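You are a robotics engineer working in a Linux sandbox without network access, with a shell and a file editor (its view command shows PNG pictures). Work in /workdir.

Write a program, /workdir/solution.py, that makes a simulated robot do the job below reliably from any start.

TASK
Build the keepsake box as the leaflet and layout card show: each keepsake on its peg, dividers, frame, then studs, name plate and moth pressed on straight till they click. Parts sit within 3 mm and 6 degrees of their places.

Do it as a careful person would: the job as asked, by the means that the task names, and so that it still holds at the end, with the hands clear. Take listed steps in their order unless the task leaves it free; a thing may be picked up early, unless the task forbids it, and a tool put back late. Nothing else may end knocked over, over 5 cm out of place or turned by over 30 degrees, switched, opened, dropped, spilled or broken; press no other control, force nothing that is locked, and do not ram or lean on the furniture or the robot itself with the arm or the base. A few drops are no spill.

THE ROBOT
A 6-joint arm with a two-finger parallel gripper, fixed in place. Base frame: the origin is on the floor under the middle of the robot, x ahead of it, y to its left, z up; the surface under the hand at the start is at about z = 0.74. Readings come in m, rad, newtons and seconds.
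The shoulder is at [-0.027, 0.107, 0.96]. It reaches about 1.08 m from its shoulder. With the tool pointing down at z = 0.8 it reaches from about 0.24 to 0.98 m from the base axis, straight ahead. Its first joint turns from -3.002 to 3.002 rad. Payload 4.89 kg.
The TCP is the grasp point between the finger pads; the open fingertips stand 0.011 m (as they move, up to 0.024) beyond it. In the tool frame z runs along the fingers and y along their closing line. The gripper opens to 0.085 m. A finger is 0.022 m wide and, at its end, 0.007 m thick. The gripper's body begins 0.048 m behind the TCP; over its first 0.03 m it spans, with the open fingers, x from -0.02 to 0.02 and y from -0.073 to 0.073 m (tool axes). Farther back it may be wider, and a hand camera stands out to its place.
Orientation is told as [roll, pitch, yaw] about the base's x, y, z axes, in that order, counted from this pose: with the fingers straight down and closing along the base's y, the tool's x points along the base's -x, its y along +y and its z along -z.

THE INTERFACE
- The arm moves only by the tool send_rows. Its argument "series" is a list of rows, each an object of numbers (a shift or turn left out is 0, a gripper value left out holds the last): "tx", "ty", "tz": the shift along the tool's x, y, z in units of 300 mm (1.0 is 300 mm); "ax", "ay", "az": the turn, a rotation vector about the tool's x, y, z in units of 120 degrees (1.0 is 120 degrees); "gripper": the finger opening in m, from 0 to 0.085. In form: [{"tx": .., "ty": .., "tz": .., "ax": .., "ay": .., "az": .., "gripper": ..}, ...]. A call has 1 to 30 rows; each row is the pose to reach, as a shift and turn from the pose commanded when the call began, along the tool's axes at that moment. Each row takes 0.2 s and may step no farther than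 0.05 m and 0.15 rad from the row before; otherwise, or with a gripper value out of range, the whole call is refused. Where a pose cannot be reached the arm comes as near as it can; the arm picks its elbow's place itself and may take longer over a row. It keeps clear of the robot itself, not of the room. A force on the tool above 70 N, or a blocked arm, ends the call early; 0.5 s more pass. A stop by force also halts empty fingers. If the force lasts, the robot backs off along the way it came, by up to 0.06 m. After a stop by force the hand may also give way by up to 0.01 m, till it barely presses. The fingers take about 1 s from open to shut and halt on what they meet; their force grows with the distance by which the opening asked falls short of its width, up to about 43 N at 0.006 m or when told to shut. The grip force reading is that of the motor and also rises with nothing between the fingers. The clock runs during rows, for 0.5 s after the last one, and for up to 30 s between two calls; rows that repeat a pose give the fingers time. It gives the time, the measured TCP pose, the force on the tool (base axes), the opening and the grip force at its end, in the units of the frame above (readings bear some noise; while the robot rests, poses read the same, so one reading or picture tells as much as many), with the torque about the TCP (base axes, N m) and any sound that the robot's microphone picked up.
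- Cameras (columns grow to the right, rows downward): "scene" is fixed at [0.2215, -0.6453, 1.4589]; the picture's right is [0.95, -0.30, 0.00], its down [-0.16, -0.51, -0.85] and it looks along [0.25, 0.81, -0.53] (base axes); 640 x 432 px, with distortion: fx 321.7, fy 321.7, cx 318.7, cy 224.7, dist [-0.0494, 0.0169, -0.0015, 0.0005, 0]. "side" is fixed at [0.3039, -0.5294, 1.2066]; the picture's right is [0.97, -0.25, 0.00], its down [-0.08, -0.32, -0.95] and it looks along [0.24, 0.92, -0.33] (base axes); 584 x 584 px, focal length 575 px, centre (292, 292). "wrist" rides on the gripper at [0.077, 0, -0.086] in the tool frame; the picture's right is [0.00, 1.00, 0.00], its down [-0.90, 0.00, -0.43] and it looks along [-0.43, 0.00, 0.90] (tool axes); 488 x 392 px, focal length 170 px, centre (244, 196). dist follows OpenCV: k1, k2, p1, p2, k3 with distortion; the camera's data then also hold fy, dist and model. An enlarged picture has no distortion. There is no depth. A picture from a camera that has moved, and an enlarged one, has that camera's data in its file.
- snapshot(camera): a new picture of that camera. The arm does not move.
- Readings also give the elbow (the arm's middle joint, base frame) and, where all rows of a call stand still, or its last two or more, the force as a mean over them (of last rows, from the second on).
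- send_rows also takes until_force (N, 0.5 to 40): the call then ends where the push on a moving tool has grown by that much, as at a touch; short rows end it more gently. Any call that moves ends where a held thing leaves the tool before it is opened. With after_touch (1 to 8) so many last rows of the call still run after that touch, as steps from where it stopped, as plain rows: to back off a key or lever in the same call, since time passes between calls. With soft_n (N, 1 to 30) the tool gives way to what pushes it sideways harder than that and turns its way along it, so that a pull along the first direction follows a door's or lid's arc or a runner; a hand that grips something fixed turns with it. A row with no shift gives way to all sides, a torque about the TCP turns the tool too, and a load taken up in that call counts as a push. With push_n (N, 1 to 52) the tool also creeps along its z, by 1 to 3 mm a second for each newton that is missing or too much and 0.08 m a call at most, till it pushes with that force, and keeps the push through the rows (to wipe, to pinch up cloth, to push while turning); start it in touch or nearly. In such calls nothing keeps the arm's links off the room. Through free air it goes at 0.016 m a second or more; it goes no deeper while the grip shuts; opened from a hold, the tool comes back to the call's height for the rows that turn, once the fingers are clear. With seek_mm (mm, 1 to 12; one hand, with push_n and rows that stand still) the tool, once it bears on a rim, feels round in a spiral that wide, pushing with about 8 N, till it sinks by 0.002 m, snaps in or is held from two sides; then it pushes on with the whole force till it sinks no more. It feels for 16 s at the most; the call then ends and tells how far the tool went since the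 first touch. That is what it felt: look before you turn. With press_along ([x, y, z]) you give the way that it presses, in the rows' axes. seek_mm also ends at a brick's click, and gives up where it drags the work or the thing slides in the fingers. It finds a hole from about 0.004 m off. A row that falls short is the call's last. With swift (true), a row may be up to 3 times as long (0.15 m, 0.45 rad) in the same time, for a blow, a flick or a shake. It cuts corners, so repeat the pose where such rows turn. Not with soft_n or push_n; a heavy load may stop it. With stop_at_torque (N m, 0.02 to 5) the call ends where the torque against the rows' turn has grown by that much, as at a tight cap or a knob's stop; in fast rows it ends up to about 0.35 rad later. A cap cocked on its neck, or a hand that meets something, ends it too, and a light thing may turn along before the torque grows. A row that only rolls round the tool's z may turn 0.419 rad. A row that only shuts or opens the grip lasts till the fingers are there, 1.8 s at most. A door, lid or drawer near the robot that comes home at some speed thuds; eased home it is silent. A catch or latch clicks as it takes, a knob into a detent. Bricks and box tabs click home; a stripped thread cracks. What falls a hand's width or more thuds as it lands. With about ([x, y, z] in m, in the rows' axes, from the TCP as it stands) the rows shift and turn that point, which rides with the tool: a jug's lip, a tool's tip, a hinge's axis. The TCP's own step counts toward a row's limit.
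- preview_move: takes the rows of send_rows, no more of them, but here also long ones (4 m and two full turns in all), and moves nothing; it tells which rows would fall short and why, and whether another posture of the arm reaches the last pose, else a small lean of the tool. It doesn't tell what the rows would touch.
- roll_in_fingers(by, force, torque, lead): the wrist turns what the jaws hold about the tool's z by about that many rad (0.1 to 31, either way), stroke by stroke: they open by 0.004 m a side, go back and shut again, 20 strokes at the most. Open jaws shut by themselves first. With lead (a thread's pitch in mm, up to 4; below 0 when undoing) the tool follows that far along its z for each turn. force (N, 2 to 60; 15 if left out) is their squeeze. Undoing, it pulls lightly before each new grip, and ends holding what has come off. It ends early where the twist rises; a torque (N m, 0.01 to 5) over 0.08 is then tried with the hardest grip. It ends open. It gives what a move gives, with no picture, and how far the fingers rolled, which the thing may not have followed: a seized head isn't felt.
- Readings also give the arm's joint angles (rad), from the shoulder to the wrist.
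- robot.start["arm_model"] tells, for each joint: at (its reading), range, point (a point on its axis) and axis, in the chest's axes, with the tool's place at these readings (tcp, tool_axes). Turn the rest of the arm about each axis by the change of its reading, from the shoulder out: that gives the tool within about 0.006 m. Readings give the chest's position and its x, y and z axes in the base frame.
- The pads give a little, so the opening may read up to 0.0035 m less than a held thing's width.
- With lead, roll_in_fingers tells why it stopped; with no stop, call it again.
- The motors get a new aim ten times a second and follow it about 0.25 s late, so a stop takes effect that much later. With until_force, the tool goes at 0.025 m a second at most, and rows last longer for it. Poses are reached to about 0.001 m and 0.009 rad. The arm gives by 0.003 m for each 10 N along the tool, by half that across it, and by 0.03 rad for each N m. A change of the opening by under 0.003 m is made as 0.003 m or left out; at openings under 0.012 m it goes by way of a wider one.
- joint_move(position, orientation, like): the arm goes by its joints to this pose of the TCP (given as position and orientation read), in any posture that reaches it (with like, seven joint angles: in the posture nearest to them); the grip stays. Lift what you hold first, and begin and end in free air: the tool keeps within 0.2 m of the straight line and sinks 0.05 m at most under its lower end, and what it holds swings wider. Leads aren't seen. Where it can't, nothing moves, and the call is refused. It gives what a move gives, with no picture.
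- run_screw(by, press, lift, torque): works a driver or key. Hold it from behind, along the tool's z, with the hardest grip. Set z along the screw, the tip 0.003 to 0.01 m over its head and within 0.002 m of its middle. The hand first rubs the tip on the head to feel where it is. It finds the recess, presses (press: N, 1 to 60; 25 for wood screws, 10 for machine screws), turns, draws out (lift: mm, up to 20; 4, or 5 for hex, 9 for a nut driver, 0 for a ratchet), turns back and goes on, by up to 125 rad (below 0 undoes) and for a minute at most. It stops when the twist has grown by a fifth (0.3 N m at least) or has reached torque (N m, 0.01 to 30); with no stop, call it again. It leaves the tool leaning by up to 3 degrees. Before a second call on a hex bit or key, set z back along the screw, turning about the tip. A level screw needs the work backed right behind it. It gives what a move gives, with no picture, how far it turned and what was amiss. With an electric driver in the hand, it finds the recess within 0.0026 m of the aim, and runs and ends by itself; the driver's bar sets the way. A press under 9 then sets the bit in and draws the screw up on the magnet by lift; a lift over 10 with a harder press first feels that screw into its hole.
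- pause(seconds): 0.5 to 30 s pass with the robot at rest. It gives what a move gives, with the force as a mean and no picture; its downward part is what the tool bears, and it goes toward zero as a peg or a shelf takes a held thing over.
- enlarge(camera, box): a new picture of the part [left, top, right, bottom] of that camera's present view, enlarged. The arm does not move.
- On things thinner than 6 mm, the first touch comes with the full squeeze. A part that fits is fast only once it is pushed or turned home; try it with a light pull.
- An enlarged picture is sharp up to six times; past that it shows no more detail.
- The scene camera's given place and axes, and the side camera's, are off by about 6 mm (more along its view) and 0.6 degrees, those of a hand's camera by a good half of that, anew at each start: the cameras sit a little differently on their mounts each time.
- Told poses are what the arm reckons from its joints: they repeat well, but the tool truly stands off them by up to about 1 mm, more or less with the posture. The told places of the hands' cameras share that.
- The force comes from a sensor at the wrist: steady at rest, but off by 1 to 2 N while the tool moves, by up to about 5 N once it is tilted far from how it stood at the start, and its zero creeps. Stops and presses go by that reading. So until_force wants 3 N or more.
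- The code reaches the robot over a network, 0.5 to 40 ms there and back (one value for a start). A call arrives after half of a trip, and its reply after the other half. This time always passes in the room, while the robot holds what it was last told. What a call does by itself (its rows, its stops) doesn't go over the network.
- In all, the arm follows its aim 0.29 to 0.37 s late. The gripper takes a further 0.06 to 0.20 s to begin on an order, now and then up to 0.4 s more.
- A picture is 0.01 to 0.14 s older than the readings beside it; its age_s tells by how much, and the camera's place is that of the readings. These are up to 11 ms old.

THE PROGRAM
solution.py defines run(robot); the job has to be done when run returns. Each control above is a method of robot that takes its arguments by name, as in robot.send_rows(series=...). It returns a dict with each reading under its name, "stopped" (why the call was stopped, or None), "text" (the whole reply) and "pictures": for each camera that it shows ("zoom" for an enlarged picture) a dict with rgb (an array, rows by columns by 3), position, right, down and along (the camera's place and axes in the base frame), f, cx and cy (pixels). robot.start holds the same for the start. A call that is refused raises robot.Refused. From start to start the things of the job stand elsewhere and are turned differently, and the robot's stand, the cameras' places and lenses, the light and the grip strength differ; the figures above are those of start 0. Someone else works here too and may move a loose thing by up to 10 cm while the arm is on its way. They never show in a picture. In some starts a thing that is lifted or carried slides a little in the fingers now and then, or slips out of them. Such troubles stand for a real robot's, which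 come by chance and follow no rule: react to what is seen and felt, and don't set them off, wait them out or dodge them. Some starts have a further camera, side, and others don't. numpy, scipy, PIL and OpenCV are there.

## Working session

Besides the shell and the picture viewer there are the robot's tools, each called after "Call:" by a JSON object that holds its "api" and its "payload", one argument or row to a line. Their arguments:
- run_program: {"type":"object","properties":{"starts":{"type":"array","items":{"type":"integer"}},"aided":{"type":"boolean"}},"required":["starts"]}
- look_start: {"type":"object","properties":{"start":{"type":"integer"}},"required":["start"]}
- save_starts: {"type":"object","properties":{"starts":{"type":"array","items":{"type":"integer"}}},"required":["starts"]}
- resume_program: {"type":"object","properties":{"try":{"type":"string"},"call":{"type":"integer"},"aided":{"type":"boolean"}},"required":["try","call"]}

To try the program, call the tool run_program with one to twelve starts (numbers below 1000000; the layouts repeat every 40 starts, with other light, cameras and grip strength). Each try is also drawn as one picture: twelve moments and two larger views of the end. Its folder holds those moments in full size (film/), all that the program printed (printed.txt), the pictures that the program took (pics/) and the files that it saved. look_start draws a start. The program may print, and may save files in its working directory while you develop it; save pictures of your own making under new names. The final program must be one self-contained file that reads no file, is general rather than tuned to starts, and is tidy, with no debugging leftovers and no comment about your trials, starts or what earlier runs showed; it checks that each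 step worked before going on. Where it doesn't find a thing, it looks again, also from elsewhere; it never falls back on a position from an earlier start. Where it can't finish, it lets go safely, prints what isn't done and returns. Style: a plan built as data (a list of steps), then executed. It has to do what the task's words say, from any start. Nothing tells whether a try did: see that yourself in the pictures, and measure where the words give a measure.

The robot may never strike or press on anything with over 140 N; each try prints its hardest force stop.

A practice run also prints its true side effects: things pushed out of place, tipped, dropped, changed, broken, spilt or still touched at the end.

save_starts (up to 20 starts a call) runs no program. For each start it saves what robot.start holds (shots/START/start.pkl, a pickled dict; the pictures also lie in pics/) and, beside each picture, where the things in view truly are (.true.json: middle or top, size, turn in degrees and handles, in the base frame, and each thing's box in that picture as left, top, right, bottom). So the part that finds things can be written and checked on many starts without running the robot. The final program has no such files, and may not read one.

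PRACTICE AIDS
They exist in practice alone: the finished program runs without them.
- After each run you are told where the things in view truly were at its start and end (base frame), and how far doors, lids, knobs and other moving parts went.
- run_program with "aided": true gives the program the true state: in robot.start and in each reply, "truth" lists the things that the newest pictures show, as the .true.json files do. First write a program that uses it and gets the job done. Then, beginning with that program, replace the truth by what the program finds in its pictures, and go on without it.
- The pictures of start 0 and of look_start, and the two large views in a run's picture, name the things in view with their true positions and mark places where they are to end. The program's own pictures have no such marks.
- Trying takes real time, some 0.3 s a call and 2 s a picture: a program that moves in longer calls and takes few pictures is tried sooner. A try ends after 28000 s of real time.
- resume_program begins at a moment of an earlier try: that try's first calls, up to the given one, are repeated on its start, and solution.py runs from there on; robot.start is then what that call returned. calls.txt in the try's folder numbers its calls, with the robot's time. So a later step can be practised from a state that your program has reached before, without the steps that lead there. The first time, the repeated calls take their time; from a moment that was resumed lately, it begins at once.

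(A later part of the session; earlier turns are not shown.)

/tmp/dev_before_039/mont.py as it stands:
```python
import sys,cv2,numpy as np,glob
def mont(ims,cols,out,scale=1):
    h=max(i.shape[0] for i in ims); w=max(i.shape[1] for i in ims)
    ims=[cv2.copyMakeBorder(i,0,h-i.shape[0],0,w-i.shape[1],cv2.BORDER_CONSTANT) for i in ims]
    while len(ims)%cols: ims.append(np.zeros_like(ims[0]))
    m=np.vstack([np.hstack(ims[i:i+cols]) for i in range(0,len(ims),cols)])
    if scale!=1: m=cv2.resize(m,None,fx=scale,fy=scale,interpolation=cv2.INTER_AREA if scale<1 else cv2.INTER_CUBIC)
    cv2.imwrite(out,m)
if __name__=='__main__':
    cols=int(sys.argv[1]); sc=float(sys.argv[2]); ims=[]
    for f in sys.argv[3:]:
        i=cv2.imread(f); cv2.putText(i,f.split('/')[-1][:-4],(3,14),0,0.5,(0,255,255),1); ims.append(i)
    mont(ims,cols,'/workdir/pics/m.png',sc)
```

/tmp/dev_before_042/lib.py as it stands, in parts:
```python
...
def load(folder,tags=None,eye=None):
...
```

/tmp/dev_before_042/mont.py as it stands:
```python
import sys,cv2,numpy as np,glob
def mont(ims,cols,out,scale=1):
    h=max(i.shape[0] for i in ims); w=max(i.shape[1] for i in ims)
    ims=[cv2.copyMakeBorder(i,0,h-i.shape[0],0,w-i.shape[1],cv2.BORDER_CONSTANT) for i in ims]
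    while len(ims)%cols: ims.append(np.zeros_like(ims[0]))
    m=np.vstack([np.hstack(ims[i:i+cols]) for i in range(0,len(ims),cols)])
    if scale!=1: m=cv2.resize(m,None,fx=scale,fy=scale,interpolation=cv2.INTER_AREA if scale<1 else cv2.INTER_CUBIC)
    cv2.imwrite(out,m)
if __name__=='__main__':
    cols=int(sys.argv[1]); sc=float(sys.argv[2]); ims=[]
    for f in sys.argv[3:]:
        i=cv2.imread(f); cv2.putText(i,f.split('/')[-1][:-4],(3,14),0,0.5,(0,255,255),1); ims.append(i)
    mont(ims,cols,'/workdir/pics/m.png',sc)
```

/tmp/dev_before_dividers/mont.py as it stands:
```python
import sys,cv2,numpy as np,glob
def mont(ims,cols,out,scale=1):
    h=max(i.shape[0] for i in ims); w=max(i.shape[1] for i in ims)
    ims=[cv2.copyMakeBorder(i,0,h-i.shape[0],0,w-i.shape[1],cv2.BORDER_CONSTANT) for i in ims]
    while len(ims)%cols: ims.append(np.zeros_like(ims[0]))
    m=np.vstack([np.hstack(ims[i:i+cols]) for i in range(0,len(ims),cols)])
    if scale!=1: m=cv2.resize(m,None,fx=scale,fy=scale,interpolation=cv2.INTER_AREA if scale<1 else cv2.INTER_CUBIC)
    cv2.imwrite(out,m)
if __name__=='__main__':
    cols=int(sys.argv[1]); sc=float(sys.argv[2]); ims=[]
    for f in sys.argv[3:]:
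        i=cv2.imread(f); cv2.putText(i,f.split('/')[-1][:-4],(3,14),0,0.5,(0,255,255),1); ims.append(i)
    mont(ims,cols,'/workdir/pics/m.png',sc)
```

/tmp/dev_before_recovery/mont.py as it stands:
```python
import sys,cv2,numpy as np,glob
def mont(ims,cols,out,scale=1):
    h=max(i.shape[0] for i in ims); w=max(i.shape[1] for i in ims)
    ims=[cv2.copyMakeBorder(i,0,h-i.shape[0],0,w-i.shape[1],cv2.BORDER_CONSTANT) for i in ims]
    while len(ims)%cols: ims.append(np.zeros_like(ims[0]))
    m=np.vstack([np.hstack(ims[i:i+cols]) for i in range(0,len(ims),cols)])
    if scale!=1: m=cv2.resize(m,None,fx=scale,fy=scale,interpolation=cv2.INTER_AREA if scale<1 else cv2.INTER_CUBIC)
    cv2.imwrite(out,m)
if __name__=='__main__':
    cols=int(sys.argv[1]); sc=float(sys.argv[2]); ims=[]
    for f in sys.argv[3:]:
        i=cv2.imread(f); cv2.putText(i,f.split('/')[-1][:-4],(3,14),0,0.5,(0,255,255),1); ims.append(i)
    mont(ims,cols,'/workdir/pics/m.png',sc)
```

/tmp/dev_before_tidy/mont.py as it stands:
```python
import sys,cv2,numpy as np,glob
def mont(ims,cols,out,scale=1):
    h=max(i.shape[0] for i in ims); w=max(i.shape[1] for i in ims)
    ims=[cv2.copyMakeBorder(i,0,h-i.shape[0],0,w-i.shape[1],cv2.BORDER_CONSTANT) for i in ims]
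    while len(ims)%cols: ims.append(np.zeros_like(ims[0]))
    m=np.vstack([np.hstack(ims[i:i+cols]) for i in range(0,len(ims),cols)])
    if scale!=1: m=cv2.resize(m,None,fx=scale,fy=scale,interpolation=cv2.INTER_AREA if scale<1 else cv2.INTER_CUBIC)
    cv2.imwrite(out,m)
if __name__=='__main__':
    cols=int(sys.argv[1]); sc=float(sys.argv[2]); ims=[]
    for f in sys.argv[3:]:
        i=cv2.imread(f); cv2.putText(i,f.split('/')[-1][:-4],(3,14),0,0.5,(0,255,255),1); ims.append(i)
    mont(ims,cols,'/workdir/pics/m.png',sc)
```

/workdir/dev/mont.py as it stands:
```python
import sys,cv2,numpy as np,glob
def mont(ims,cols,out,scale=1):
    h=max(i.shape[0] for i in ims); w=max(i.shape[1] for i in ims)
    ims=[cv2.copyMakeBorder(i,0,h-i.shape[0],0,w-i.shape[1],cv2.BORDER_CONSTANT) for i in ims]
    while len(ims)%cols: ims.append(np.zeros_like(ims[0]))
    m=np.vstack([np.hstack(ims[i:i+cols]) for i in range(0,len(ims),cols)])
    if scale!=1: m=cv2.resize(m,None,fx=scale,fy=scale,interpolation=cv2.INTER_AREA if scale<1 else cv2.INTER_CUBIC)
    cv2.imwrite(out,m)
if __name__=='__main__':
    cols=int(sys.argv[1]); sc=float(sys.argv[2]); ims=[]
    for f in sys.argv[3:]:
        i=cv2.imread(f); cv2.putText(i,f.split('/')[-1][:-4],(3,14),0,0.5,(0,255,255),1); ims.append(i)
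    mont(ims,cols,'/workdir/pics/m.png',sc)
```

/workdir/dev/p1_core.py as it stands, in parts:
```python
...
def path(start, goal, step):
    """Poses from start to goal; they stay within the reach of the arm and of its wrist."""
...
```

Call:
{"api": "run_program", "payload": {
  "starts": [30,31,32,33,34,35,36,37,38,39]
}}

```text
start 30: the program ran to its end; ended at 1002 s after 724 calls; force stops 0; side effects: none; picture: runs/049_start30/film.png
truly, at the start (base frame, m): long divider middle [0.911, 0.258, 0.76], turned -45.0 degrees; short divider middle [0.887, 0.233, 0.76], turned -45.0 degrees; long divider middle [0.961, 0.308, 0.76], turned -45.0 degrees; short divider middle [0.936, 0.283, 0.76], turned -45.0 degrees; red thread reel middle [0.946, 0.064, 0.754], turned -21.0 degrees; silver thimble middle [0.822, 0.204, 0.752], turned 45.0 degrees; blue melon bead middle [0.495, 0.33, 0.75], turned 123.0 degrees; chess pawn middle [0.83, 0.107, 0.755], turned 174.0 degrees; clay flower middle [0.727, 0.22, 0.751], turned 126.0 degrees; brass bell middle [0.776, 0.153, 0.754], turned -47.0 degrees; wooden acorn middle [0.625, 0.192, 0.754], turned -178.0 degrees; china drawer pull middle [0.825, 0.026, 0.752], turned -38.0 degrees; green thread bobbin middle [0.844, 0.381, 0.75], turned 43.0 degrees; face frame middle [0.432, 0.518, 0.746], turned -55.0 degrees; corner stud middle [0.559, 0.589, 0.745], turned 79.0 degrees; corner stud middle [0.609, 0.552, 0.745], turned -142.0 degrees
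truly, at the end (base frame, m): long divider middle [0.673, 0.389, 0.761], turned -45.0 degrees; short divider middle [0.633, 0.394, 0.761], turned 45.0 degrees; long divider middle [0.636, 0.353, 0.761], turned -45.0 degrees; short divider middle [0.677, 0.348, 0.761], turned 45.0 degrees; red thread reel middle [0.646, 0.452, 0.76], turned 142.0 degrees; silver thimble middle [0.691, 0.407, 0.757], turned 77.0 degrees; blue melon bead middle [0.736, 0.362, 0.756], turned 147.0 degrees; chess pawn middle [0.61, 0.416, 0.76], turned -144.0 degrees; clay flower middle [0.655, 0.371, 0.757], turned 151.0 degrees; brass bell middle [0.7, 0.326, 0.76], turned -70.0 degrees; wooden acorn middle [0.573, 0.38, 0.759], turned -134.0 degrees; china drawer pull middle [0.619, 0.336, 0.758], turned 2.0 degrees; green thread bobbin middle [0.664, 0.29, 0.756], turned 53.0 degrees; face frame middle [0.655, 0.371, 0.784], turned 135.0 degrees; corner stud middle [0.528, 0.386, 0.796], turned -170.0 degrees; corner stud middle [0.641, 0.499, 0.796], turned -146.0 degrees
reel: a move was stopped: the part slipped out
The keepsake box is built.

start 31: the program ran to its end; ended at 934 s after 657 calls; force stops 0; side effects: none; picture: runs/049_start31/film.png
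truly, at the start (base frame, m): long divider middle [0.699, 0.329, 0.76], turned -45.0 degrees; short divider middle [0.674, 0.304, 0.76], turned -45.0 degrees; long divider middle [0.749, 0.379, 0.76], turned -45.0 degrees; short divider middle [0.724, 0.354, 0.76], turned -45.0 degrees; red thread reel middle [0.765, 0.142, 0.754], turned -142.0 degrees; silver thimble middle [0.508, 0.246, 0.752], turned -92.0 degrees; blue melon bead middle [0.24, 0.432, 0.75], turned -134.0 degrees; chess pawn middle [0.827, 0.467, 0.755], turned 69.0 degrees; clay flower middle [0.698, 0.149, 0.751], turned 171.0 degrees; brass bell middle [0.605, 0.187, 0.754], turned -180.0 degrees; wooden acorn middle [0.492, 0.152, 0.754], turned -163.0 degrees; china drawer pull middle [0.333, 0.354, 0.752], turned -110.0 degrees; green thread bobbin middle [0.59, 0.255, 0.75], turned 39.0 degrees; face frame middle [0.245, 0.602, 0.746], turned 134.0 degrees; corner stud middle [0.487, 0.606, 0.745], turned -37.0 degrees; corner stud middle [0.427, 0.621, 0.745], turned -161.0 degrees
truly, at the end (base frame, m): long divider middle [0.459, 0.46, 0.761], turned -45.0 degrees; short divider middle [0.418, 0.465, 0.761], turned 45.0 degrees; long divider middle [0.423, 0.424, 0.761], turned -45.0 degrees; short divider middle [0.464, 0.42, 0.761], turned 45.0 degrees; red thread reel middle [0.432, 0.524, 0.76], turned -104.0 degrees; silver thimble middle [0.477, 0.478, 0.757], turned -81.0 degrees; blue melon bead middle [0.523, 0.433, 0.756], turned -134.0 degrees; chess pawn middle [0.396, 0.488, 0.76], turned -24.0 degrees; clay flower middle [0.441, 0.442, 0.757], turned -165.0 degrees; brass bell middle [0.486, 0.397, 0.76], turned 164.0 degrees; wooden acorn middle [0.36, 0.452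, 0.759], turned -114.0 degrees; china drawer pull middle [0.405, 0.406, 0.758], turned -118.0 degrees; green thread bobbin middle [0.45, 0.36, 0.756], turned 63.0 degrees; face frame middle [0.441, 0.442, 0.784], turned -45.0 degrees; corner stud middle [0.427, 0.569, 0.796], turned -19.0 degrees; corner stud middle [0.314, 0.456, 0.796], turned -58.0 degrees
The keepsake box is built.

start 32: the program ran to its end; ended at 1098 s after 755 calls; force stops 0; side effects: none; picture: runs/049_start32/film.png
truly, at the start (base frame, m): long divider middle [0.841, 0.258, 0.76], turned -45.0 degrees; short divider middle [0.816, 0.234, 0.76], turned -45.0 degrees; long divider middle [0.89, 0.308, 0.76], turned -45.0 degrees; short divider middle [0.865, 0.283, 0.76], turned -45.0 degrees; red thread reel middle [0.645, 0.206, 0.754], turned -60.0 degrees; silver thimble middle [0.861, 0.011, 0.752], turned 24.0 degrees; blue melon bead middle [0.758, 0.436, 0.75], turned 174.0 degrees; chess pawn middle [0.863, 0.086, 0.755], turned -105.0 degrees; clay flower middle [0.695, 0.027, 0.751], turned 149.0 degrees; brass bell middle [0.715, 0.086, 0.754], turned -135.0 degrees; wooden acorn middle [0.391, 0.33, 0.754], turned -104.0 degrees; china drawer pull middle [0.546, 0.204, 0.752], turned 65.0 degrees; green thread bobbin middle [0.972, 0.15, 0.75], turned -5.0 degrees; face frame middle [0.342, 0.545, 0.746], turned 143.0 degrees; corner stud middle [0.537, 0.645, 0.745], turned -2.0 degrees; corner stud middle [0.583, 0.565, 0.745], turned -159.0 degrees
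truly, at the end (base frame, m): long divider middle [0.601, 0.39, 0.761], turned -45.0 degrees; short divider middle [0.56, 0.394, 0.761], turned 45.0 degrees; long divider middle [0.565, 0.354, 0.761], turned 135.0 degrees; short divider middle [0.605, 0.349, 0.761], turned 45.0 degrees; red thread reel middle [0.574, 0.453, 0.76], turned -23.0 degrees; silver thimble middle [0.619, 0.408, 0.757], turned 67.0 degrees; blue melon bead middle [0.664, 0.362, 0.756], turned -170.0 degrees; chess pawn middle [0.538, 0.418, 0.76], turned -56.0 degrees; clay flower middle [0.583, 0.373, 0.757], turned -166.0 degrees; brass bell middle [0.628, 0.327, 0.76], turned -148.0 degrees; wooden acorn middle [0.501, 0.381, 0.759], turned -82.0 degrees; china drawer pull middle [0.547, 0.336, 0.758], turned 84.0 degrees; green thread bobbin middle [0.591, 0.291, 0.756], turned 10.0 degrees; face frame middle [0.583, 0.372, 0.784], turned 135.0 degrees; corner stud middle [0.569, 0.499, 0.796], turned 20.0 degrees; corner stud middle [0.456, 0.386, 0.796], turned -41.0 degrees
thimble: what the fingers closed on is 0 mm wide
long divider: a move was stopped: the part slipped out
long divider: a move was stopped: stopped in row 1: the held thing left the tool; the commanded pose is now the measured one
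The keepsake box is built.

start 33: the program ran to its end; ended at 1047 s after 760 calls; force stops 0; side effects: none; picture: runs/049_start33/film.png
truly, at the start (base frame, m): long divider middle [0.876, 0.364, 0.76], turned -45.0 degrees; short divider middle [0.851, 0.339, 0.76], turned -45.0 degrees; long divider middle [0.926, 0.414, 0.76], turned -45.0 degrees; short divider middle [0.901, 0.389, 0.76], turned -45.0 degrees; red thread reel middle [0.827, 0.211, 0.754], turned -47.0 degrees; silver thimble middle [0.989, 0.422, 0.752], turned 67.0 degrees; blue melon bead middle [0.66, 0.261, 0.75], turned 122.0 degrees; chess pawn middle [0.891, 0.242, 0.755], turned -40.0 degrees; clay flower middle [0.775, 0.332, 0.751], turned 84.0 degrees; brass bell middle [0.687, 0.209, 0.754], turned 25.0 degrees; wooden acorn middle [0.719, 0.296, 0.754], turned -114.0 degrees; china drawer pull middle [0.761, 0.274, 0.752], turned 158.0 degrees; green thread bobbin middle [0.609, 0.273, 0.75], turned 82.0 degrees; face frame middle [0.367, 0.67, 0.746], turned 128.0 degrees; corner stud middle [0.69, 0.628, 0.745], turned 31.0 degrees; corner stud middle [0.533, 0.785, 0.745], turned -83.0 degrees
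truly, at the end (base frame, m): long divider middle [0.637, 0.496, 0.761], turned -45.0 degrees; short divider middle [0.596, 0.5, 0.761], turned 45.0 degrees; long divider middle [0.601, 0.46, 0.761], turned -45.0 degrees; short divider middle [0.642, 0.455, 0.761], turned 45.0 degrees; red thread reel middle [0.61, 0.559, 0.76], turned -12.0 degrees; silver thimble middle [0.656, 0.514, 0.757], turned -174.0 degrees; blue melon bead middle [0.7, 0.468, 0.756], turned 162.0 degrees; chess pawn middle [0.574, 0.523, 0.76], turned -4.0 degrees; clay flower middle [0.62, 0.477, 0.757], turned 105.0 degrees; brass bell middle [0.665, 0.433, 0.76], turned 5.0 degrees; wooden acorn middle [0.537, 0.487, 0.759], turned -83.0 degrees; china drawer pull middle [0.583, 0.441, 0.758], turned -175.0 degrees; green thread bobbin middle [0.629, 0.396, 0.756], turned 100.0 degrees; face frame middle [0.619, 0.478, 0.784], turned -45.0 degrees; corner stud middle [0.747, 0.464, 0.796], turned 8.0 degrees; corner stud middle [0.633, 0.351, 0.796], turned 170.0 degrees
The keepsake box is built.

start 34: the program ran to its end; ended at 1055 s after 735 calls; force stops 0; side effects: none; picture: runs/049_start34/film.png
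truly, at the start (base frame, m): long divider middle [0.876, 0.294, 0.76], turned -45.0 degrees; short divider middle [0.851, 0.269, 0.76], turned -45.0 degrees; long divider middle [0.925, 0.343, 0.76], turned -45.0 degrees; short divider middle [0.901, 0.319, 0.76], turned -45.0 degrees; red thread reel middle [0.69, 0.261, 0.754], turned -18.0 degrees; silver thimble middle [0.713, 0.129, 0.752], turned 43.0 degrees; blue melon bead middle [0.846, 0.119, 0.75], turned -3.0 degrees; chess pawn middle [0.965, 0.188, 0.755], turned 154.0 degrees; clay flower middle [0.529, 0.282, 0.751], turned -42.0 degrees; brass bell middle [0.794, 0.413, 0.754], turned 137.0 degrees; wooden acorn middle [0.468, 0.376, 0.754], turned 142.0 degrees; china drawer pull middle [0.678, 0.201, 0.752], turned -1.0 degrees; green thread bobbin middle [0.766, 0.21, 0.75], turned 17.0 degrees; face frame middle [0.348, 0.594, 0.746], turned -41.0 degrees; corner stud middle [0.362, 0.804, 0.745], turned 170.0 degrees; corner stud middle [0.682, 0.588, 0.745], turned 85.0 degrees
truly, at the end (base frame, m): long divider middle [0.636, 0.425, 0.761], turned 135.0 degrees; short divider middle [0.596, 0.43, 0.761], turned 45.0 degrees; long divider middle [0.6, 0.389, 0.761], turned -45.0 degrees; short divider middle [0.641, 0.385, 0.761], turned 45.0 degrees; red thread reel middle [0.609, 0.488, 0.76], turned 60.0 degrees; silver thimble middle [0.654, 0.444, 0.757], turned 72.0 degrees; blue melon bead middle [0.699, 0.398, 0.756], turned 53.0 degrees; chess pawn middle [0.573, 0.453, 0.76], turned 170.0 degrees; clay flower middle [0.619, 0.407, 0.757], turned -30.0 degrees; brass bell middle [0.663, 0.361, 0.76], turned 109.0 degrees; wooden acorn middle [0.537, 0.416, 0.759], turned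 158.0 degrees; china drawer pull middle [0.582, 0.371, 0.758], turned 22.0 degrees; green thread bobbin middle [0.628, 0.325, 0.756], turned 41.0 degrees; face frame middle [0.618, 0.406, 0.784], turned 135.0 degrees; corner stud middle [0.491, 0.421, 0.796], turned -93.0 degrees; corner stud middle [0.632, 0.28, 0.796], turned -13.0 degrees
bead: it is no longer where it was seen
The keepsake box is built.

start 35: the program ran to its end; ended at 1051 s after 726 calls; force stops 0; side effects: none; picture: runs/049_start35/film.png
truly, at the start (base frame, m): long divider middle [0.805, 0.364, 0.76], turned -45.0 degrees; short divider middle [0.781, 0.339, 0.76], turned -45.0 degrees; long divider middle [0.855, 0.414, 0.76], turned -45.0 degrees; short divider middle [0.83, 0.389, 0.76], turned -45.0 degrees; red thread reel middle [0.631, 0.631, 0.754], turned 174.0 degrees; silver thimble middle [0.703, 0.337, 0.752], turned -109.0 degrees; blue melon bead middle [0.663, 0.262, 0.75], turned 10.0 degrees; chess pawn middle [0.729, 0.266, 0.755], turned 168.0 degrees; clay flower middle [0.606, 0.285, 0.751], turned 50.0 degrees; brass bell middle [0.777, 0.152, 0.754], turned 132.0 degrees; wooden acorn middle [0.665, 0.148, 0.754], turned -115.0 degrees; china drawer pull middle [0.72, 0.507, 0.752], turned -160.0 degrees; green thread bobbin middle [0.765, 0.221, 0.75], turned 1.0 degrees; face frame middle [0.284, 0.674, 0.746], turned -44.0 degrees; corner stud middle [0.401, 0.756, 0.745], turned 111.0 degrees; corner stud middle [0.374, 0.838, 0.745], turned -78.0 degrees
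truly, at the end (base frame, m): long divider middle [0.565, 0.496, 0.761], turned -45.0 degrees; short divider middle [0.524, 0.5, 0.761], turned 45.0 degrees; long divider middle [0.529, 0.459, 0.761], turned -45.0 degrees; short divider middle [0.57, 0.455, 0.761], turned 45.0 degrees; red thread reel middle [0.538, 0.559, 0.76], turned -174.0 degrees; silver thimble middle [0.583, 0.514, 0.757], turned -103.0 degrees; blue melon bead middle [0.629, 0.468, 0.756], turned 37.0 degrees; chess pawn middle [0.502, 0.523, 0.76], turned -161.0 degrees; clay flower middle [0.547, 0.478, 0.757], turned 60.0 degrees; brass bell middle [0.592, 0.432, 0.76], turned 113.0 degrees; wooden acorn middle [0.466, 0.486, 0.759], turned -77.0 degrees; china drawer pull middle [0.511, 0.442, 0.758], turned -164.0 degrees; green thread bobbin middle [0.557, 0.396, 0.756], turned 21.0 degrees; face frame middle [0.548, 0.478, 0.784], turned 135.0 degrees; corner stud middle [0.562, 0.35, 0.796], turned -7.0 degrees; corner stud middle [0.42, 0.492, 0.796], turned 6.0 degrees
thimble: a move was stopped: the part slipped out
The keepsake box is built.

start 36: the program ran to its end; ended at 1000 s after 713 calls; force stops 0; side effects: none; picture: runs/049_start36/film.png
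truly, at the start (base frame, m): long divider middle [0.911, 0.329, 0.76], turned -45.0 degrees; short divider middle [0.887, 0.304, 0.76], turned -45.0 degrees; long divider middle [0.961, 0.379, 0.76], turned -45.0 degrees; short divider middle [0.936, 0.354, 0.76], turned -45.0 degrees; red thread reel middle [0.866, 0.178, 0.754], turned 3.0 degrees; silver thimble middle [0.77, 0.191, 0.752], turned 131.0 degrees; blue melon bead middle [0.471, 0.402, 0.75], turned -156.0 degrees; chess pawn middle [0.722, 0.282, 0.755], turned -88.0 degrees; clay flower middle [0.81, 0.308, 0.751], turned 107.0 degrees; brass bell middle [0.607, 0.275, 0.754], turned -78.0 degrees; wooden acorn middle [0.818, 0.115, 0.754], turned 11.0 degrees; china drawer pull middle [0.773, 0.34, 0.752], turned -103.0 degrees; green thread bobbin middle [0.802, 0.481, 0.75], turned 3.0 degrees; face frame middle [0.413, 0.65, 0.746], turned -41.0 degrees; corner stud middle [0.728, 0.64, 0.745], turned 129.0 degrees; corner stud middle [0.583, 0.687, 0.745], turned 139.0 degrees
truly, at the end (base frame, m): long divider middle [0.672, 0.46, 0.761], turned -45.0 degrees; short divider middle [0.631, 0.465, 0.761], turned 45.0 degrees; long divider middle [0.636, 0.424, 0.761], turned -45.0 degrees; short divider middle [0.676, 0.419, 0.761], turned 45.0 degrees; red thread reel middle [0.645, 0.523, 0.76], turned 39.0 degrees; silver thimble middle [0.69, 0.479, 0.757], turned 163.0 degrees; blue melon bead middle [0.735, 0.433, 0.756], turned -143.0 degrees; chess pawn middle [0.608, 0.487, 0.76], turned -60.0 degrees; clay flower middle [0.654, 0.442, 0.757], turned 135.0 degrees; brass bell middle [0.7, 0.397, 0.76], turned -101.0 degrees; wooden acorn middle [0.572, 0.451, 0.759], turned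 64.0 degrees; china drawer pull middle [0.618, 0.406, 0.758], turned -54.0 degrees; green thread bobbin middle [0.663, 0.361, 0.756], turned 2.0 degrees; face frame middle [0.654, 0.442, 0.784], turned 135.0 degrees; corner stud middle [0.527, 0.456, 0.796], turned -112.0 degrees; corner stud middle [0.639, 0.569, 0.796], turned 147.0 degrees
The keepsake box is built.

start 37: the program ran to its end; ended at 1228 s after 817 calls; force stops 0; side effects: none; picture: runs/049_start37/film.png
truly, at the start (base frame, m): long divider middle [0.876, 0.223, 0.76], turned -45.0 degrees; short divider middle [0.851, 0.198, 0.76], turned -45.0 degrees; long divider middle [0.925, 0.273, 0.76], turned -45.0 degrees; short divider middle [0.901, 0.248, 0.76], turned -45.0 degrees; red thread reel middle [0.799, 0.12, 0.754], turned 93.0 degrees; silver thimble middle [0.841, 0.144, 0.752], turned 37.0 degrees; blue melon bead middle [0.681, 0.183, 0.75], turned -102.0 degrees; chess pawn middle [0.835, 0.053, 0.755], turned 4.0 degrees; clay flower middle [0.723, 0.134, 0.751], turned 159.0 degrees; brass bell middle [0.47, 0.3, 0.754], turned -30.0 degrees; wooden acorn middle [0.855, -0.022, 0.754], turned 35.0 degrees; china drawer pull middle [0.781, 0.402, 0.752], turned -159.0 degrees; green thread bobbin middle [0.867, 0.105, 0.75], turned -88.0 degrees; face frame middle [0.414, 0.511, 0.746], turned -107.0 degrees; corner stud middle [0.524, 0.678, 0.745], turned 51.0 degrees; corner stud middle [0.791, 0.344, 0.745], turned 123.0 degrees
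truly, at the end (base frame, m): long divider middle [0.636, 0.353, 0.761], turned -45.0 degrees; short divider middle [0.596, 0.358, 0.761], turned 45.0 degrees; long divider middle [0.601, 0.317, 0.761], turned -45.0 degrees; short divider middle [0.641, 0.313, 0.761], turned 45.0 degrees; red thread reel middle [0.61, 0.416, 0.76], turned 150.0 degrees; silver thimble middle [0.656, 0.371, 0.757], turned 138.0 degrees; blue melon bead middle [0.7, 0.326, 0.756], turned -20.0 degrees; chess pawn middle [0.574, 0.381, 0.76], turned 53.0 degrees; clay flower middle [0.619, 0.335, 0.757], turned 179.0 degrees; brass bell middle [0.664, 0.29, 0.76], turned -144.0 degrees; wooden acorn middle [0.537, 0.345, 0.759], turned 92.0 degrees; china drawer pull middle [0.582, 0.299, 0.758], turned -153.0 degrees; green thread bobbin middle [0.628, 0.254, 0.756], turned -53.0 degrees; face frame middle [0.619, 0.335, 0.784], turned 135.0 degrees; corner stud middle [0.633, 0.208, 0.796], turned -54.0 degrees; corner stud middle [0.492, 0.35, 0.796], turned -97.0 degrees
reel: a move was stopped: the part slipped out
bell: a move was stopped: the part slipped out
bell: a move was stopped: the part slipped out
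short divider: a move was stopped: the part slipped out
The keepsake box is built.

start 38: the program ran to its end; ended at 1267 s after 869 calls; force stops 0; side effects: none; picture: runs/049_start38/film.png
truly, at the start (base frame, m): long divider middle [0.841, 0.4, 0.76], turned -45.0 degrees; short divider middle [0.816, 0.375, 0.76], turned -45.0 degrees; long divider middle [0.89, 0.449, 0.76], turned -45.0 degrees; short divider middle [0.865, 0.425, 0.76], turned -45.0 degrees; red thread reel middle [0.487, 0.4, 0.754], turned 101.0 degrees; silver thimble middle [0.563, 0.317, 0.752], turned 53.0 degrees; blue melon bead middle [0.747, 0.281, 0.75], turned -125.0 degrees; chess pawn middle [0.694, 0.325, 0.755], turned -176.0 degrees; clay flower middle [0.648, 0.299, 0.751], turned 121.0 degrees; brass bell middle [0.727, 0.643, 0.754], turned 51.0 degrees; wooden acorn middle [0.95, 0.321, 0.754], turned -109.0 degrees; china drawer pull middle [0.822, 0.208, 0.752], turned 177.0 degrees; green thread bobbin middle [0.424, 0.473, 0.75], turned 127.0 degrees; face frame middle [0.325, 0.679, 0.746], turned 50.0 degrees; corner stud middle [0.714, 0.563, 0.745], turned 2.0 degrees; corner stud middle [0.529, 0.671, 0.745], turned -148.0 degrees
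truly, at the end (base frame, m): long divider middle [0.601, 0.53, 0.761], turned -45.0 degrees; short divider middle [0.561, 0.535, 0.761], turned 45.0 degrees; long divider middle [0.565, 0.495, 0.761], turned 135.0 degrees; short divider middle [0.605, 0.49, 0.761], turned 45.0 degrees; red thread reel middle [0.575, 0.594, 0.76], turned 112.0 degrees; silver thimble middle [0.62, 0.549, 0.757], turned 58.0 degrees; blue melon bead middle [0.665, 0.503, 0.756], turned -85.0 degrees; chess pawn middle [0.538, 0.558, 0.76], turned -147.0 degrees; clay flower middle [0.584, 0.512, 0.757], turned 133.0 degrees; brass bell middle [0.629, 0.467, 0.76], turned -47.0 degrees; wooden acorn middle [0.502, 0.522, 0.759], turned -78.0 degrees; china drawer pull middle [0.547, 0.477, 0.758], turned -152.0 degrees; green thread bobbin middle [0.592, 0.431, 0.756], turned 142.0 degrees; face frame middle [0.583, 0.512, 0.784], turned -45.0 degrees; corner stud middle [0.71, 0.497, 0.796], turned -10.0 degrees; corner stud middle [0.597, 0.385, 0.796], turned 108.0 degrees
bell: a move was stopped: the part slipped out
short divider: a move was stopped: the part slipped out
stud: it is no longer where it was seen
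The keepsake box is built.

start 39: the program ran to its end; ended at 1153 s after 774 calls; force stops 0; side effects: none; picture: runs/049_start39/film.png
truly, at the start (base frame, m): long divider middle [0.805, 0.223, 0.76], turned -45.0 degrees; short divider middle [0.781, 0.198, 0.76], turned -45.0 degrees; long divider middle [0.855, 0.272, 0.76], turned -45.0 degrees; short divider middle [0.83, 0.247, 0.76], turned -45.0 degrees; red thread reel middle [0.701, 0.218, 0.754], turned 140.0 degrees; silver thimble middle [0.639, 0.204, 0.752], turned -166.0 degrees; blue melon bead middle [0.703, 0.017, 0.75], turned -26.0 degrees; chess pawn middle [0.665, 0.15, 0.755], turned -168.0 degrees; clay flower middle [0.612, 0.11, 0.751], turned -78.0 degrees; brass bell middle [0.87, 0.004, 0.754], turned 53.0 degrees; wooden acorn middle [0.341, 0.314, 0.754], turned -136.0 degrees; china drawer pull middle [0.935, 0.285, 0.752], turned 2.0 degrees; green thread bobbin middle [0.727, 0.379, 0.75], turned 25.0 degrees; face frame middle [0.377, 0.528, 0.746], turned -50.0 degrees; corner stud middle [0.339, 0.713, 0.745], turned 72.0 degrees; corner stud middle [0.627, 0.431, 0.745], turned 166.0 degrees
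truly, at the end (base frame, m): long divider middle [0.567, 0.354, 0.761], turned -45.0 degrees; short divider middle [0.526, 0.358, 0.761], turned 45.0 degrees; long divider middle [0.531, 0.318, 0.761], turned -45.0 degrees; short divider middle [0.571, 0.313, 0.761], turned 45.0 degrees; red thread reel middle [0.54, 0.417, 0.76], turned -177.0 degrees; silver thimble middle [0.585, 0.372, 0.757], turned -123.0 degrees; blue melon bead middle [0.63, 0.326, 0.756], turned 24.0 degrees; chess pawn middle [0.503, 0.382, 0.76], turned -122.0 degrees; clay flower middle [0.549, 0.335, 0.757], turned -61.0 degrees; brass bell middle [0.594, 0.291, 0.76], turned 47.0 degrees; wooden acorn middle [0.467, 0.345, 0.759], turned -125.0 degrees; china drawer pull middle [0.512, 0.3, 0.758], turned 19.0 degrees; green thread bobbin middle [0.557, 0.255, 0.756], turned 41.0 degrees; face frame middle [0.549, 0.336, 0.784], turned 135.0 degrees; corner stud middle [0.422, 0.35, 0.796], turned 164.0 degrees; corner stud middle [0.676, 0.321, 0.796], turned -51.0 degrees
long divider: a move was stopped: the part slipped out
short divider: a move was stopped: the part slipped out
The keepsake box is built.
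```

```bash
cd /workdir; ls runs/049_start30 runs/049_start30/film; ls runs/049_start30/pics | head -12; ls runs/049_start30/pics | tail -6; cat dev/pv.py; cat dev/fin.py; grep -c -i "snap" runs/049_start3*/calls.txt | head -3; tail -3 runs/049_start30/calls.txt
```

```text
runs/049_start30:
calls.txt
film
film.png
pics
printed.txt
solution.py

runs/049_start30/film:
00_0s.png
01_33s.png
02_73s.png
03_111s.png
04_161s.png
05_234s.png
06_329s.png
07_462s.png
08_642s.png
09_752s.png
10_881s.png
11_1002s.png
000_scene.json
000_scene.png
000_side.json
000_side.png
000_wrist.json
000_wrist.png
003_scene.json
003_scene.png
004_wrist.json
004_wrist.png
005_side.json
005_side.png
765_zoom.json
765_zoom.png
772_zoom.json
772_zoom.png
779_zoom.json
779_zoom.png
# pv.py cols scale RUN:START:n1,n2 : pictures by their number in pics/
import cv2,sys,glob
sys.path.insert(0,'/workdir/dev')
from mont import mont
ims=[]
for a in sys.argv[3:]:
    r,s,ids=a.split(':')
    for i in ids.split(','):
        im=cv2.imread(glob.glob(f'/workdir/runs/{r}_start{s}/pics/{int(i):03d}_*.png')[0]); cv2.putText(im,f'{s}:{i}',(3,22),0,0.8,(0,255,255),2); ims.append(im)
mont(ims,int(sys.argv[1]),'/workdir/pics/m.png',float(sys.argv[2]))
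# fin.py RUN... : the last picture of each try, rectified at the height of the caps
exec(open('/workdir/dev/rs.py').read())
ims=[]
for r in sys.argv[1:]:
    for f in sorted(glob.glob(f'/workdir/runs/{r}_start*')):
        n=sum(1 for _ in _each(f+'/views.pkl')); v=load(f,[n-1])[0]; box,_=getbox(f)
        c,_=Sheet(box@Pose((0,0,58)),(250,210),0.6).draw(v); im=np.ascontiguousarray(np.clip(c*1.2,0,255)[::-1,:,::-1].astype(np.uint8))
        cv2.putText(im,f.split('/')[-1],(3,12),0,0.45,(0,255,255),1); ims.append(im)
show(ims,4,1)
runs/049_start30/calls.txt:13
runs/049_start31/calls.txt:13
runs/049_start32/calls.txt:13
722 997.9 s send_rows
723 1001.5 s send_rows
724 1001.6 s enlarge
```

```bash
cd /workdir && cat > /tmp/ver.py <<'EOF'
import cv2, json, glob, numpy as np, sys
sys.path.insert(0,'/workdir/dev')
from mont import mont
FR={30:(655,371),31:(441,442),32:(583,372),33:(619,478),34:(618,406),35:(548,478),36:(654,442),37:(619,335),38:(583,512),39:(549,336)}
ims=[]
c=np.sqrt(.5); R=np.array([[c,c],[-c,c]])
for s,p in FR.items():
    f=sorted(glob.glob(f'/workdir/runs/049_start{s}/pics/*_zoom.png'),key=lambda q:int(q.split('/')[-1].split('_')[0]))[-1]
    j=json.load(open(f[:-4]+'.json')); im=cv2.imread(f)
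    if s==30: print(j)
    k=0.5
    xs,ys=np.meshgrid(np.arange(-125,125,k),np.arange(105,-105,-k))
    P=np.dstack([np.dstack([xs,ys])@R.T+p,np.full(xs.shape,799.)])/1000-np.array(j['position'])
    z=P@j['along']; u=P@j['right']/z*j['f']+j['cx']-.5; v=P@j['down']/z*j['f']+j['cy']-.5
    o=cv2.remap(im,u.astype(np.float32),v.astype(np.float32),cv2.INTER_LINEAR)
    for x in (-100,0,100):
        for y in (-80,80):
            cv2.circle(o,(int((x+125)/k),int((105-y)/k)),int(3/k),(0,0,255),1)
    cv2.putText(o,str(s),(3,18),0,0.7,(0,255,255),2); ims.append(o)
mont(ims,4,'/workdir/pics/m.png',0.95)
EOF
python3 /tmp/ver.py
```

```text
{'position': [0.6339, 0.3516, 1.151], 'right': [-0.7027, 0.7115, -0.0026], 'down': [0.6418, 0.6353, 0.4293], 'along': [0.3071, 0.3001, -0.9031], 'f': 537.1, 'cx': 240.2, 'cy': 431.9, 'age_s': 0.047}
```

View /workdir/pics/m.png

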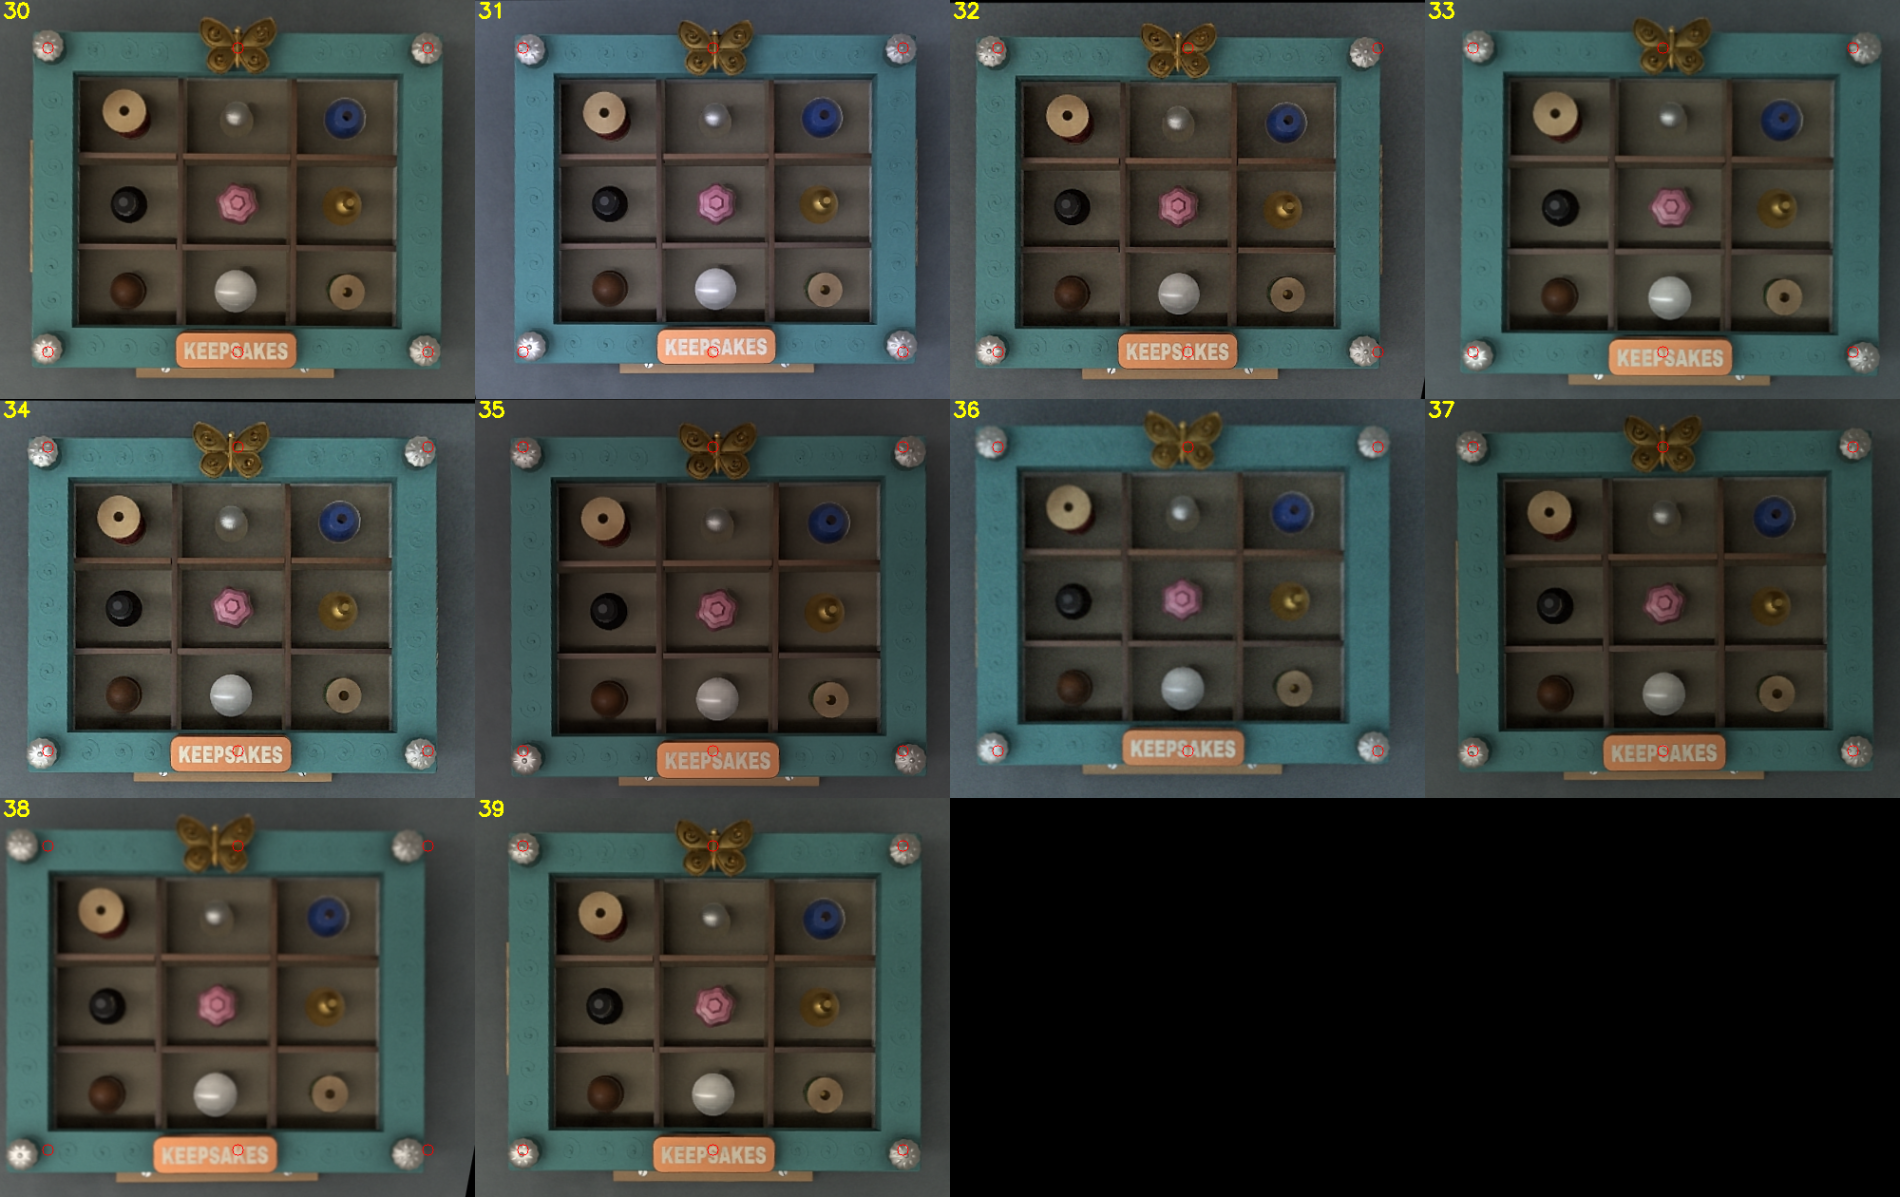

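View /workdir/runs/049_start37/film.png

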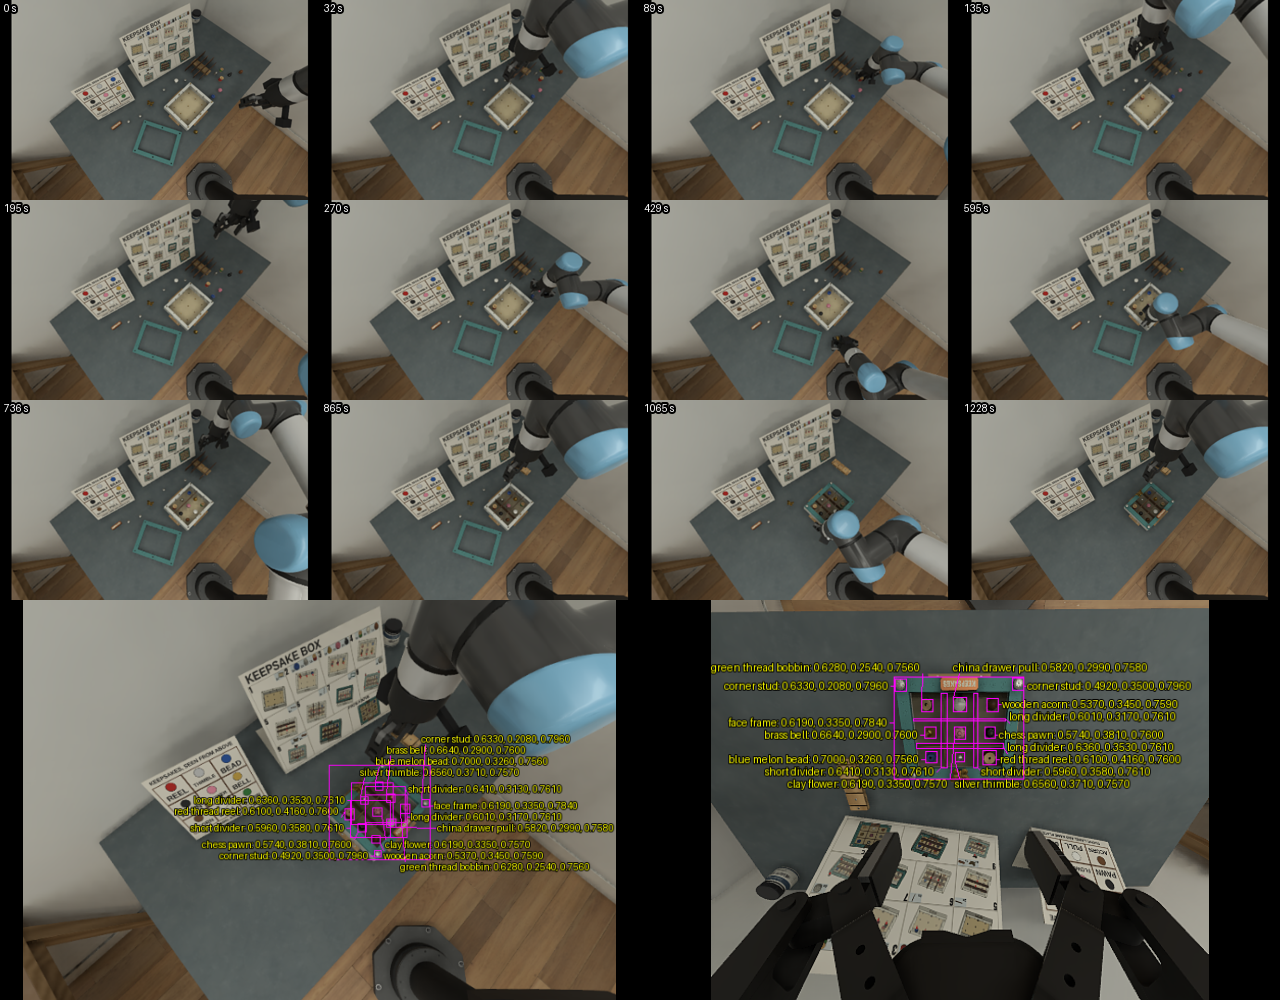

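```bash
cd /workdir && cat >> /tmp/ver.py <<'EOF'
# plate and moth against the studs
def rect(s,p,k=0.25):
    f=sorted(glob.glob(f'/workdir/runs/049_start{s}/pics/*_zoom.png'),key=lambda q:int(q.split('/')[-1].split('_')[0]))[-1]
    j=json.load(open(f[:-4]+'.json')); im=cv2.imread(f)
    xs,ys=np.meshgrid(np.arange(-135,135,k),np.arange(112,-112,-k))
    P=np.dstack([np.dstack([xs,ys])@R.T+p,np.full(xs.shape,799.)])/1000-np.array(j['position'])
    z=P@j['along']; u=P@j['right']/z*j['f']+j['cx']-.5; v=P@j['down']/z*j['f']+j['cy']-.5
    return cv2.GaussianBlur(cv2.remap(im,u.astype(np.float32),v.astype(np.float32),cv2.INTER_LINEAR),(0,0),2).astype(float),xs,ys
def blob(m,xs,ys):
    m=cv2.morphologyEx(m.astype(np.uint8),cv2.MORPH_CLOSE,np.ones((7,7),np.uint8))
    cs,_=cv2.findContours(m,cv2.RETR_EXTERNAL,cv2.CHAIN_APPROX_NONE); o=np.zeros_like(m); cv2.drawContours(o,[max(cs,key=cv2.contourArea)],0,1,-1)
    q=np.c_[xs[o>0],ys[o>0]]; w,V=np.linalg.eigh(np.cov(q.T)); a=np.degrees(np.arctan(V[1,1]/V[0,1]))
    return q.mean(0),a
for s,p in FR.items():
    im,xs,ys=rect(s,p); b,g,r=im.transpose(2,0,1)
    S=[];N=[]
    for x in (-100,100):
        for y in (-80,80):
            w=np.hypot(xs-x,ys-y)<24; t=np.percentile(r[w],94)
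            S.append(blob(w&(r>0.78*t),xs,ys)[0]); N.append((x,y))
    S=np.array(S);N=np.array(N,float)
    A=np.linalg.lstsq(np.c_[S,np.ones(4)],N,rcond=None)[0]; res=np.abs(np.c_[S,np.ones(4)]@A-N).max(); a0=np.degrees(np.arctan2(A[0,1],A[0,0]))
    pc,pa=blob((abs(xs)<52)&(abs(ys+80)<16)&(r>1.2*b)&(r>0.85*np.percentile(r[(abs(xs)<25)&(abs(ys+80)<6)],30)),xs,ys)
    mc,ma=blob((abs(xs)<40)&(ys>S[[1,3],1].mean()-15)&(r>1.6*b),xs,ys)
    print(s,'stud res %.1f'%res,'plate',np.round(np.r_[pc,1]@A-(0,-80),1),'%.1f deg'%(pa+a0),'moth',np.round(np.r_[mc,1]@A-(0,80),1),'%.1f deg'%(ma+a0))
ims=[]
for s in FR:
    im=cv2.imread(sorted(glob.glob(f'/workdir/runs/049_start{s}/film/00_*.png'))[0]); cv2.putText(im,str(s),(3,22),0,0.8,(0,255,255),2); ims.append(im)
print(im.shape); mont(ims,3,'/workdir/pics/m.png',1.0)
EOF
python3 /tmp/ver.py | tail -11; for s in 30 31 32 33 34 35 36 37 38 39; do echo -n "$s: "; grep -c "slipped out\|left the tool" runs/049_start$s/printed.txt; done; cmp solution.py runs/049_start30/solution.py && echo same; grep -n -i "#" solution.py | grep -v "# -----" | head -20; head -8 solution.py
```

```text
30 stud res 0.2 plate [0.1 0.1] 0.2 deg moth [0.5 1.1] -0.1 deg
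31 stud res 0.0 plate [-0.  -0.1] 0.3 deg moth [0.4 0.9] 1.0 deg
32 stud res 0.1 plate [0.  0.1] 0.1 deg moth [0.4 1.1] -0.1 deg
33 stud res 0.1 plate [ 0.  -0.1] 0.2 deg moth [0.6 0.8] 0.1 deg
34 stud res 0.2 plate [-0.1  0.1] -0.2 deg moth [0.2 1. ] 0.3 deg
35 stud res 0.2 plate [-0.  -0.1] 0.1 deg moth [0.3 0.9] 0.2 deg
36 stud res 0.2 plate [0.1 0.3] -0.4 deg moth [0.7 1.2] -0.5 deg
37 stud res 0.2 plate [-0.2  0.1] 0.1 deg moth [0.1 1. ] 0.2 deg
38 stud res 0.1 plate [0.4 0.2] 0.4 deg moth [1.  1.1] -0.6 deg
39 stud res 0.1 plate [ 0.1 -0.2] 0.0 deg moth [0.5 0.8] 0.6 deg
(400, 640, 3)
30: 1
31: 0
32: 2
33: 0
34: 0
35: 1
36: 0
37: 4
38: 2
39: 2
same
1033:# Warmth and greenness against the table, from close by and from any side.
1039:    "##..##.#####.#####.####...###...##...##..##.#####.####.",
1040:    "##.###.#####.#####.#####.#####..###..##.##..#####.####.",
1041:    "#####..##....##....##.##.##.##..###..##.##..##....##.#.",
1042:    "#####..####..####..##.##.###....###..####...####..###..",
1043:    "#####..#####.#####.#####.#####.##.#..####...####..####.",
1044:    "#####..####..####..####....###.##.##.#####..##......###",
1045:    "######.##....##....##....#..##.#####.##.##..##....#..##",
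1046:    "##..##.#####.#####.##....#####.#####.##..##.#####.#####",
1047:    "##..##.#####.#####.##.....###.##...#.##..##.#####..###.",
1054:    wanted = np.array([[mark == "#" for mark in row] for row in LETTERING[::-1]], np.float32)
"""Builds the keepsake box with the hand's camera and the wrist's force sensor.

Lengths are in mm and angles in rad. The box's axes: x along its length, y from its
label toward the leaflet, z up from the middle of its underside.
"""
from contextlib import suppress
from copy import copy
from dataclasses import dataclass, field
```

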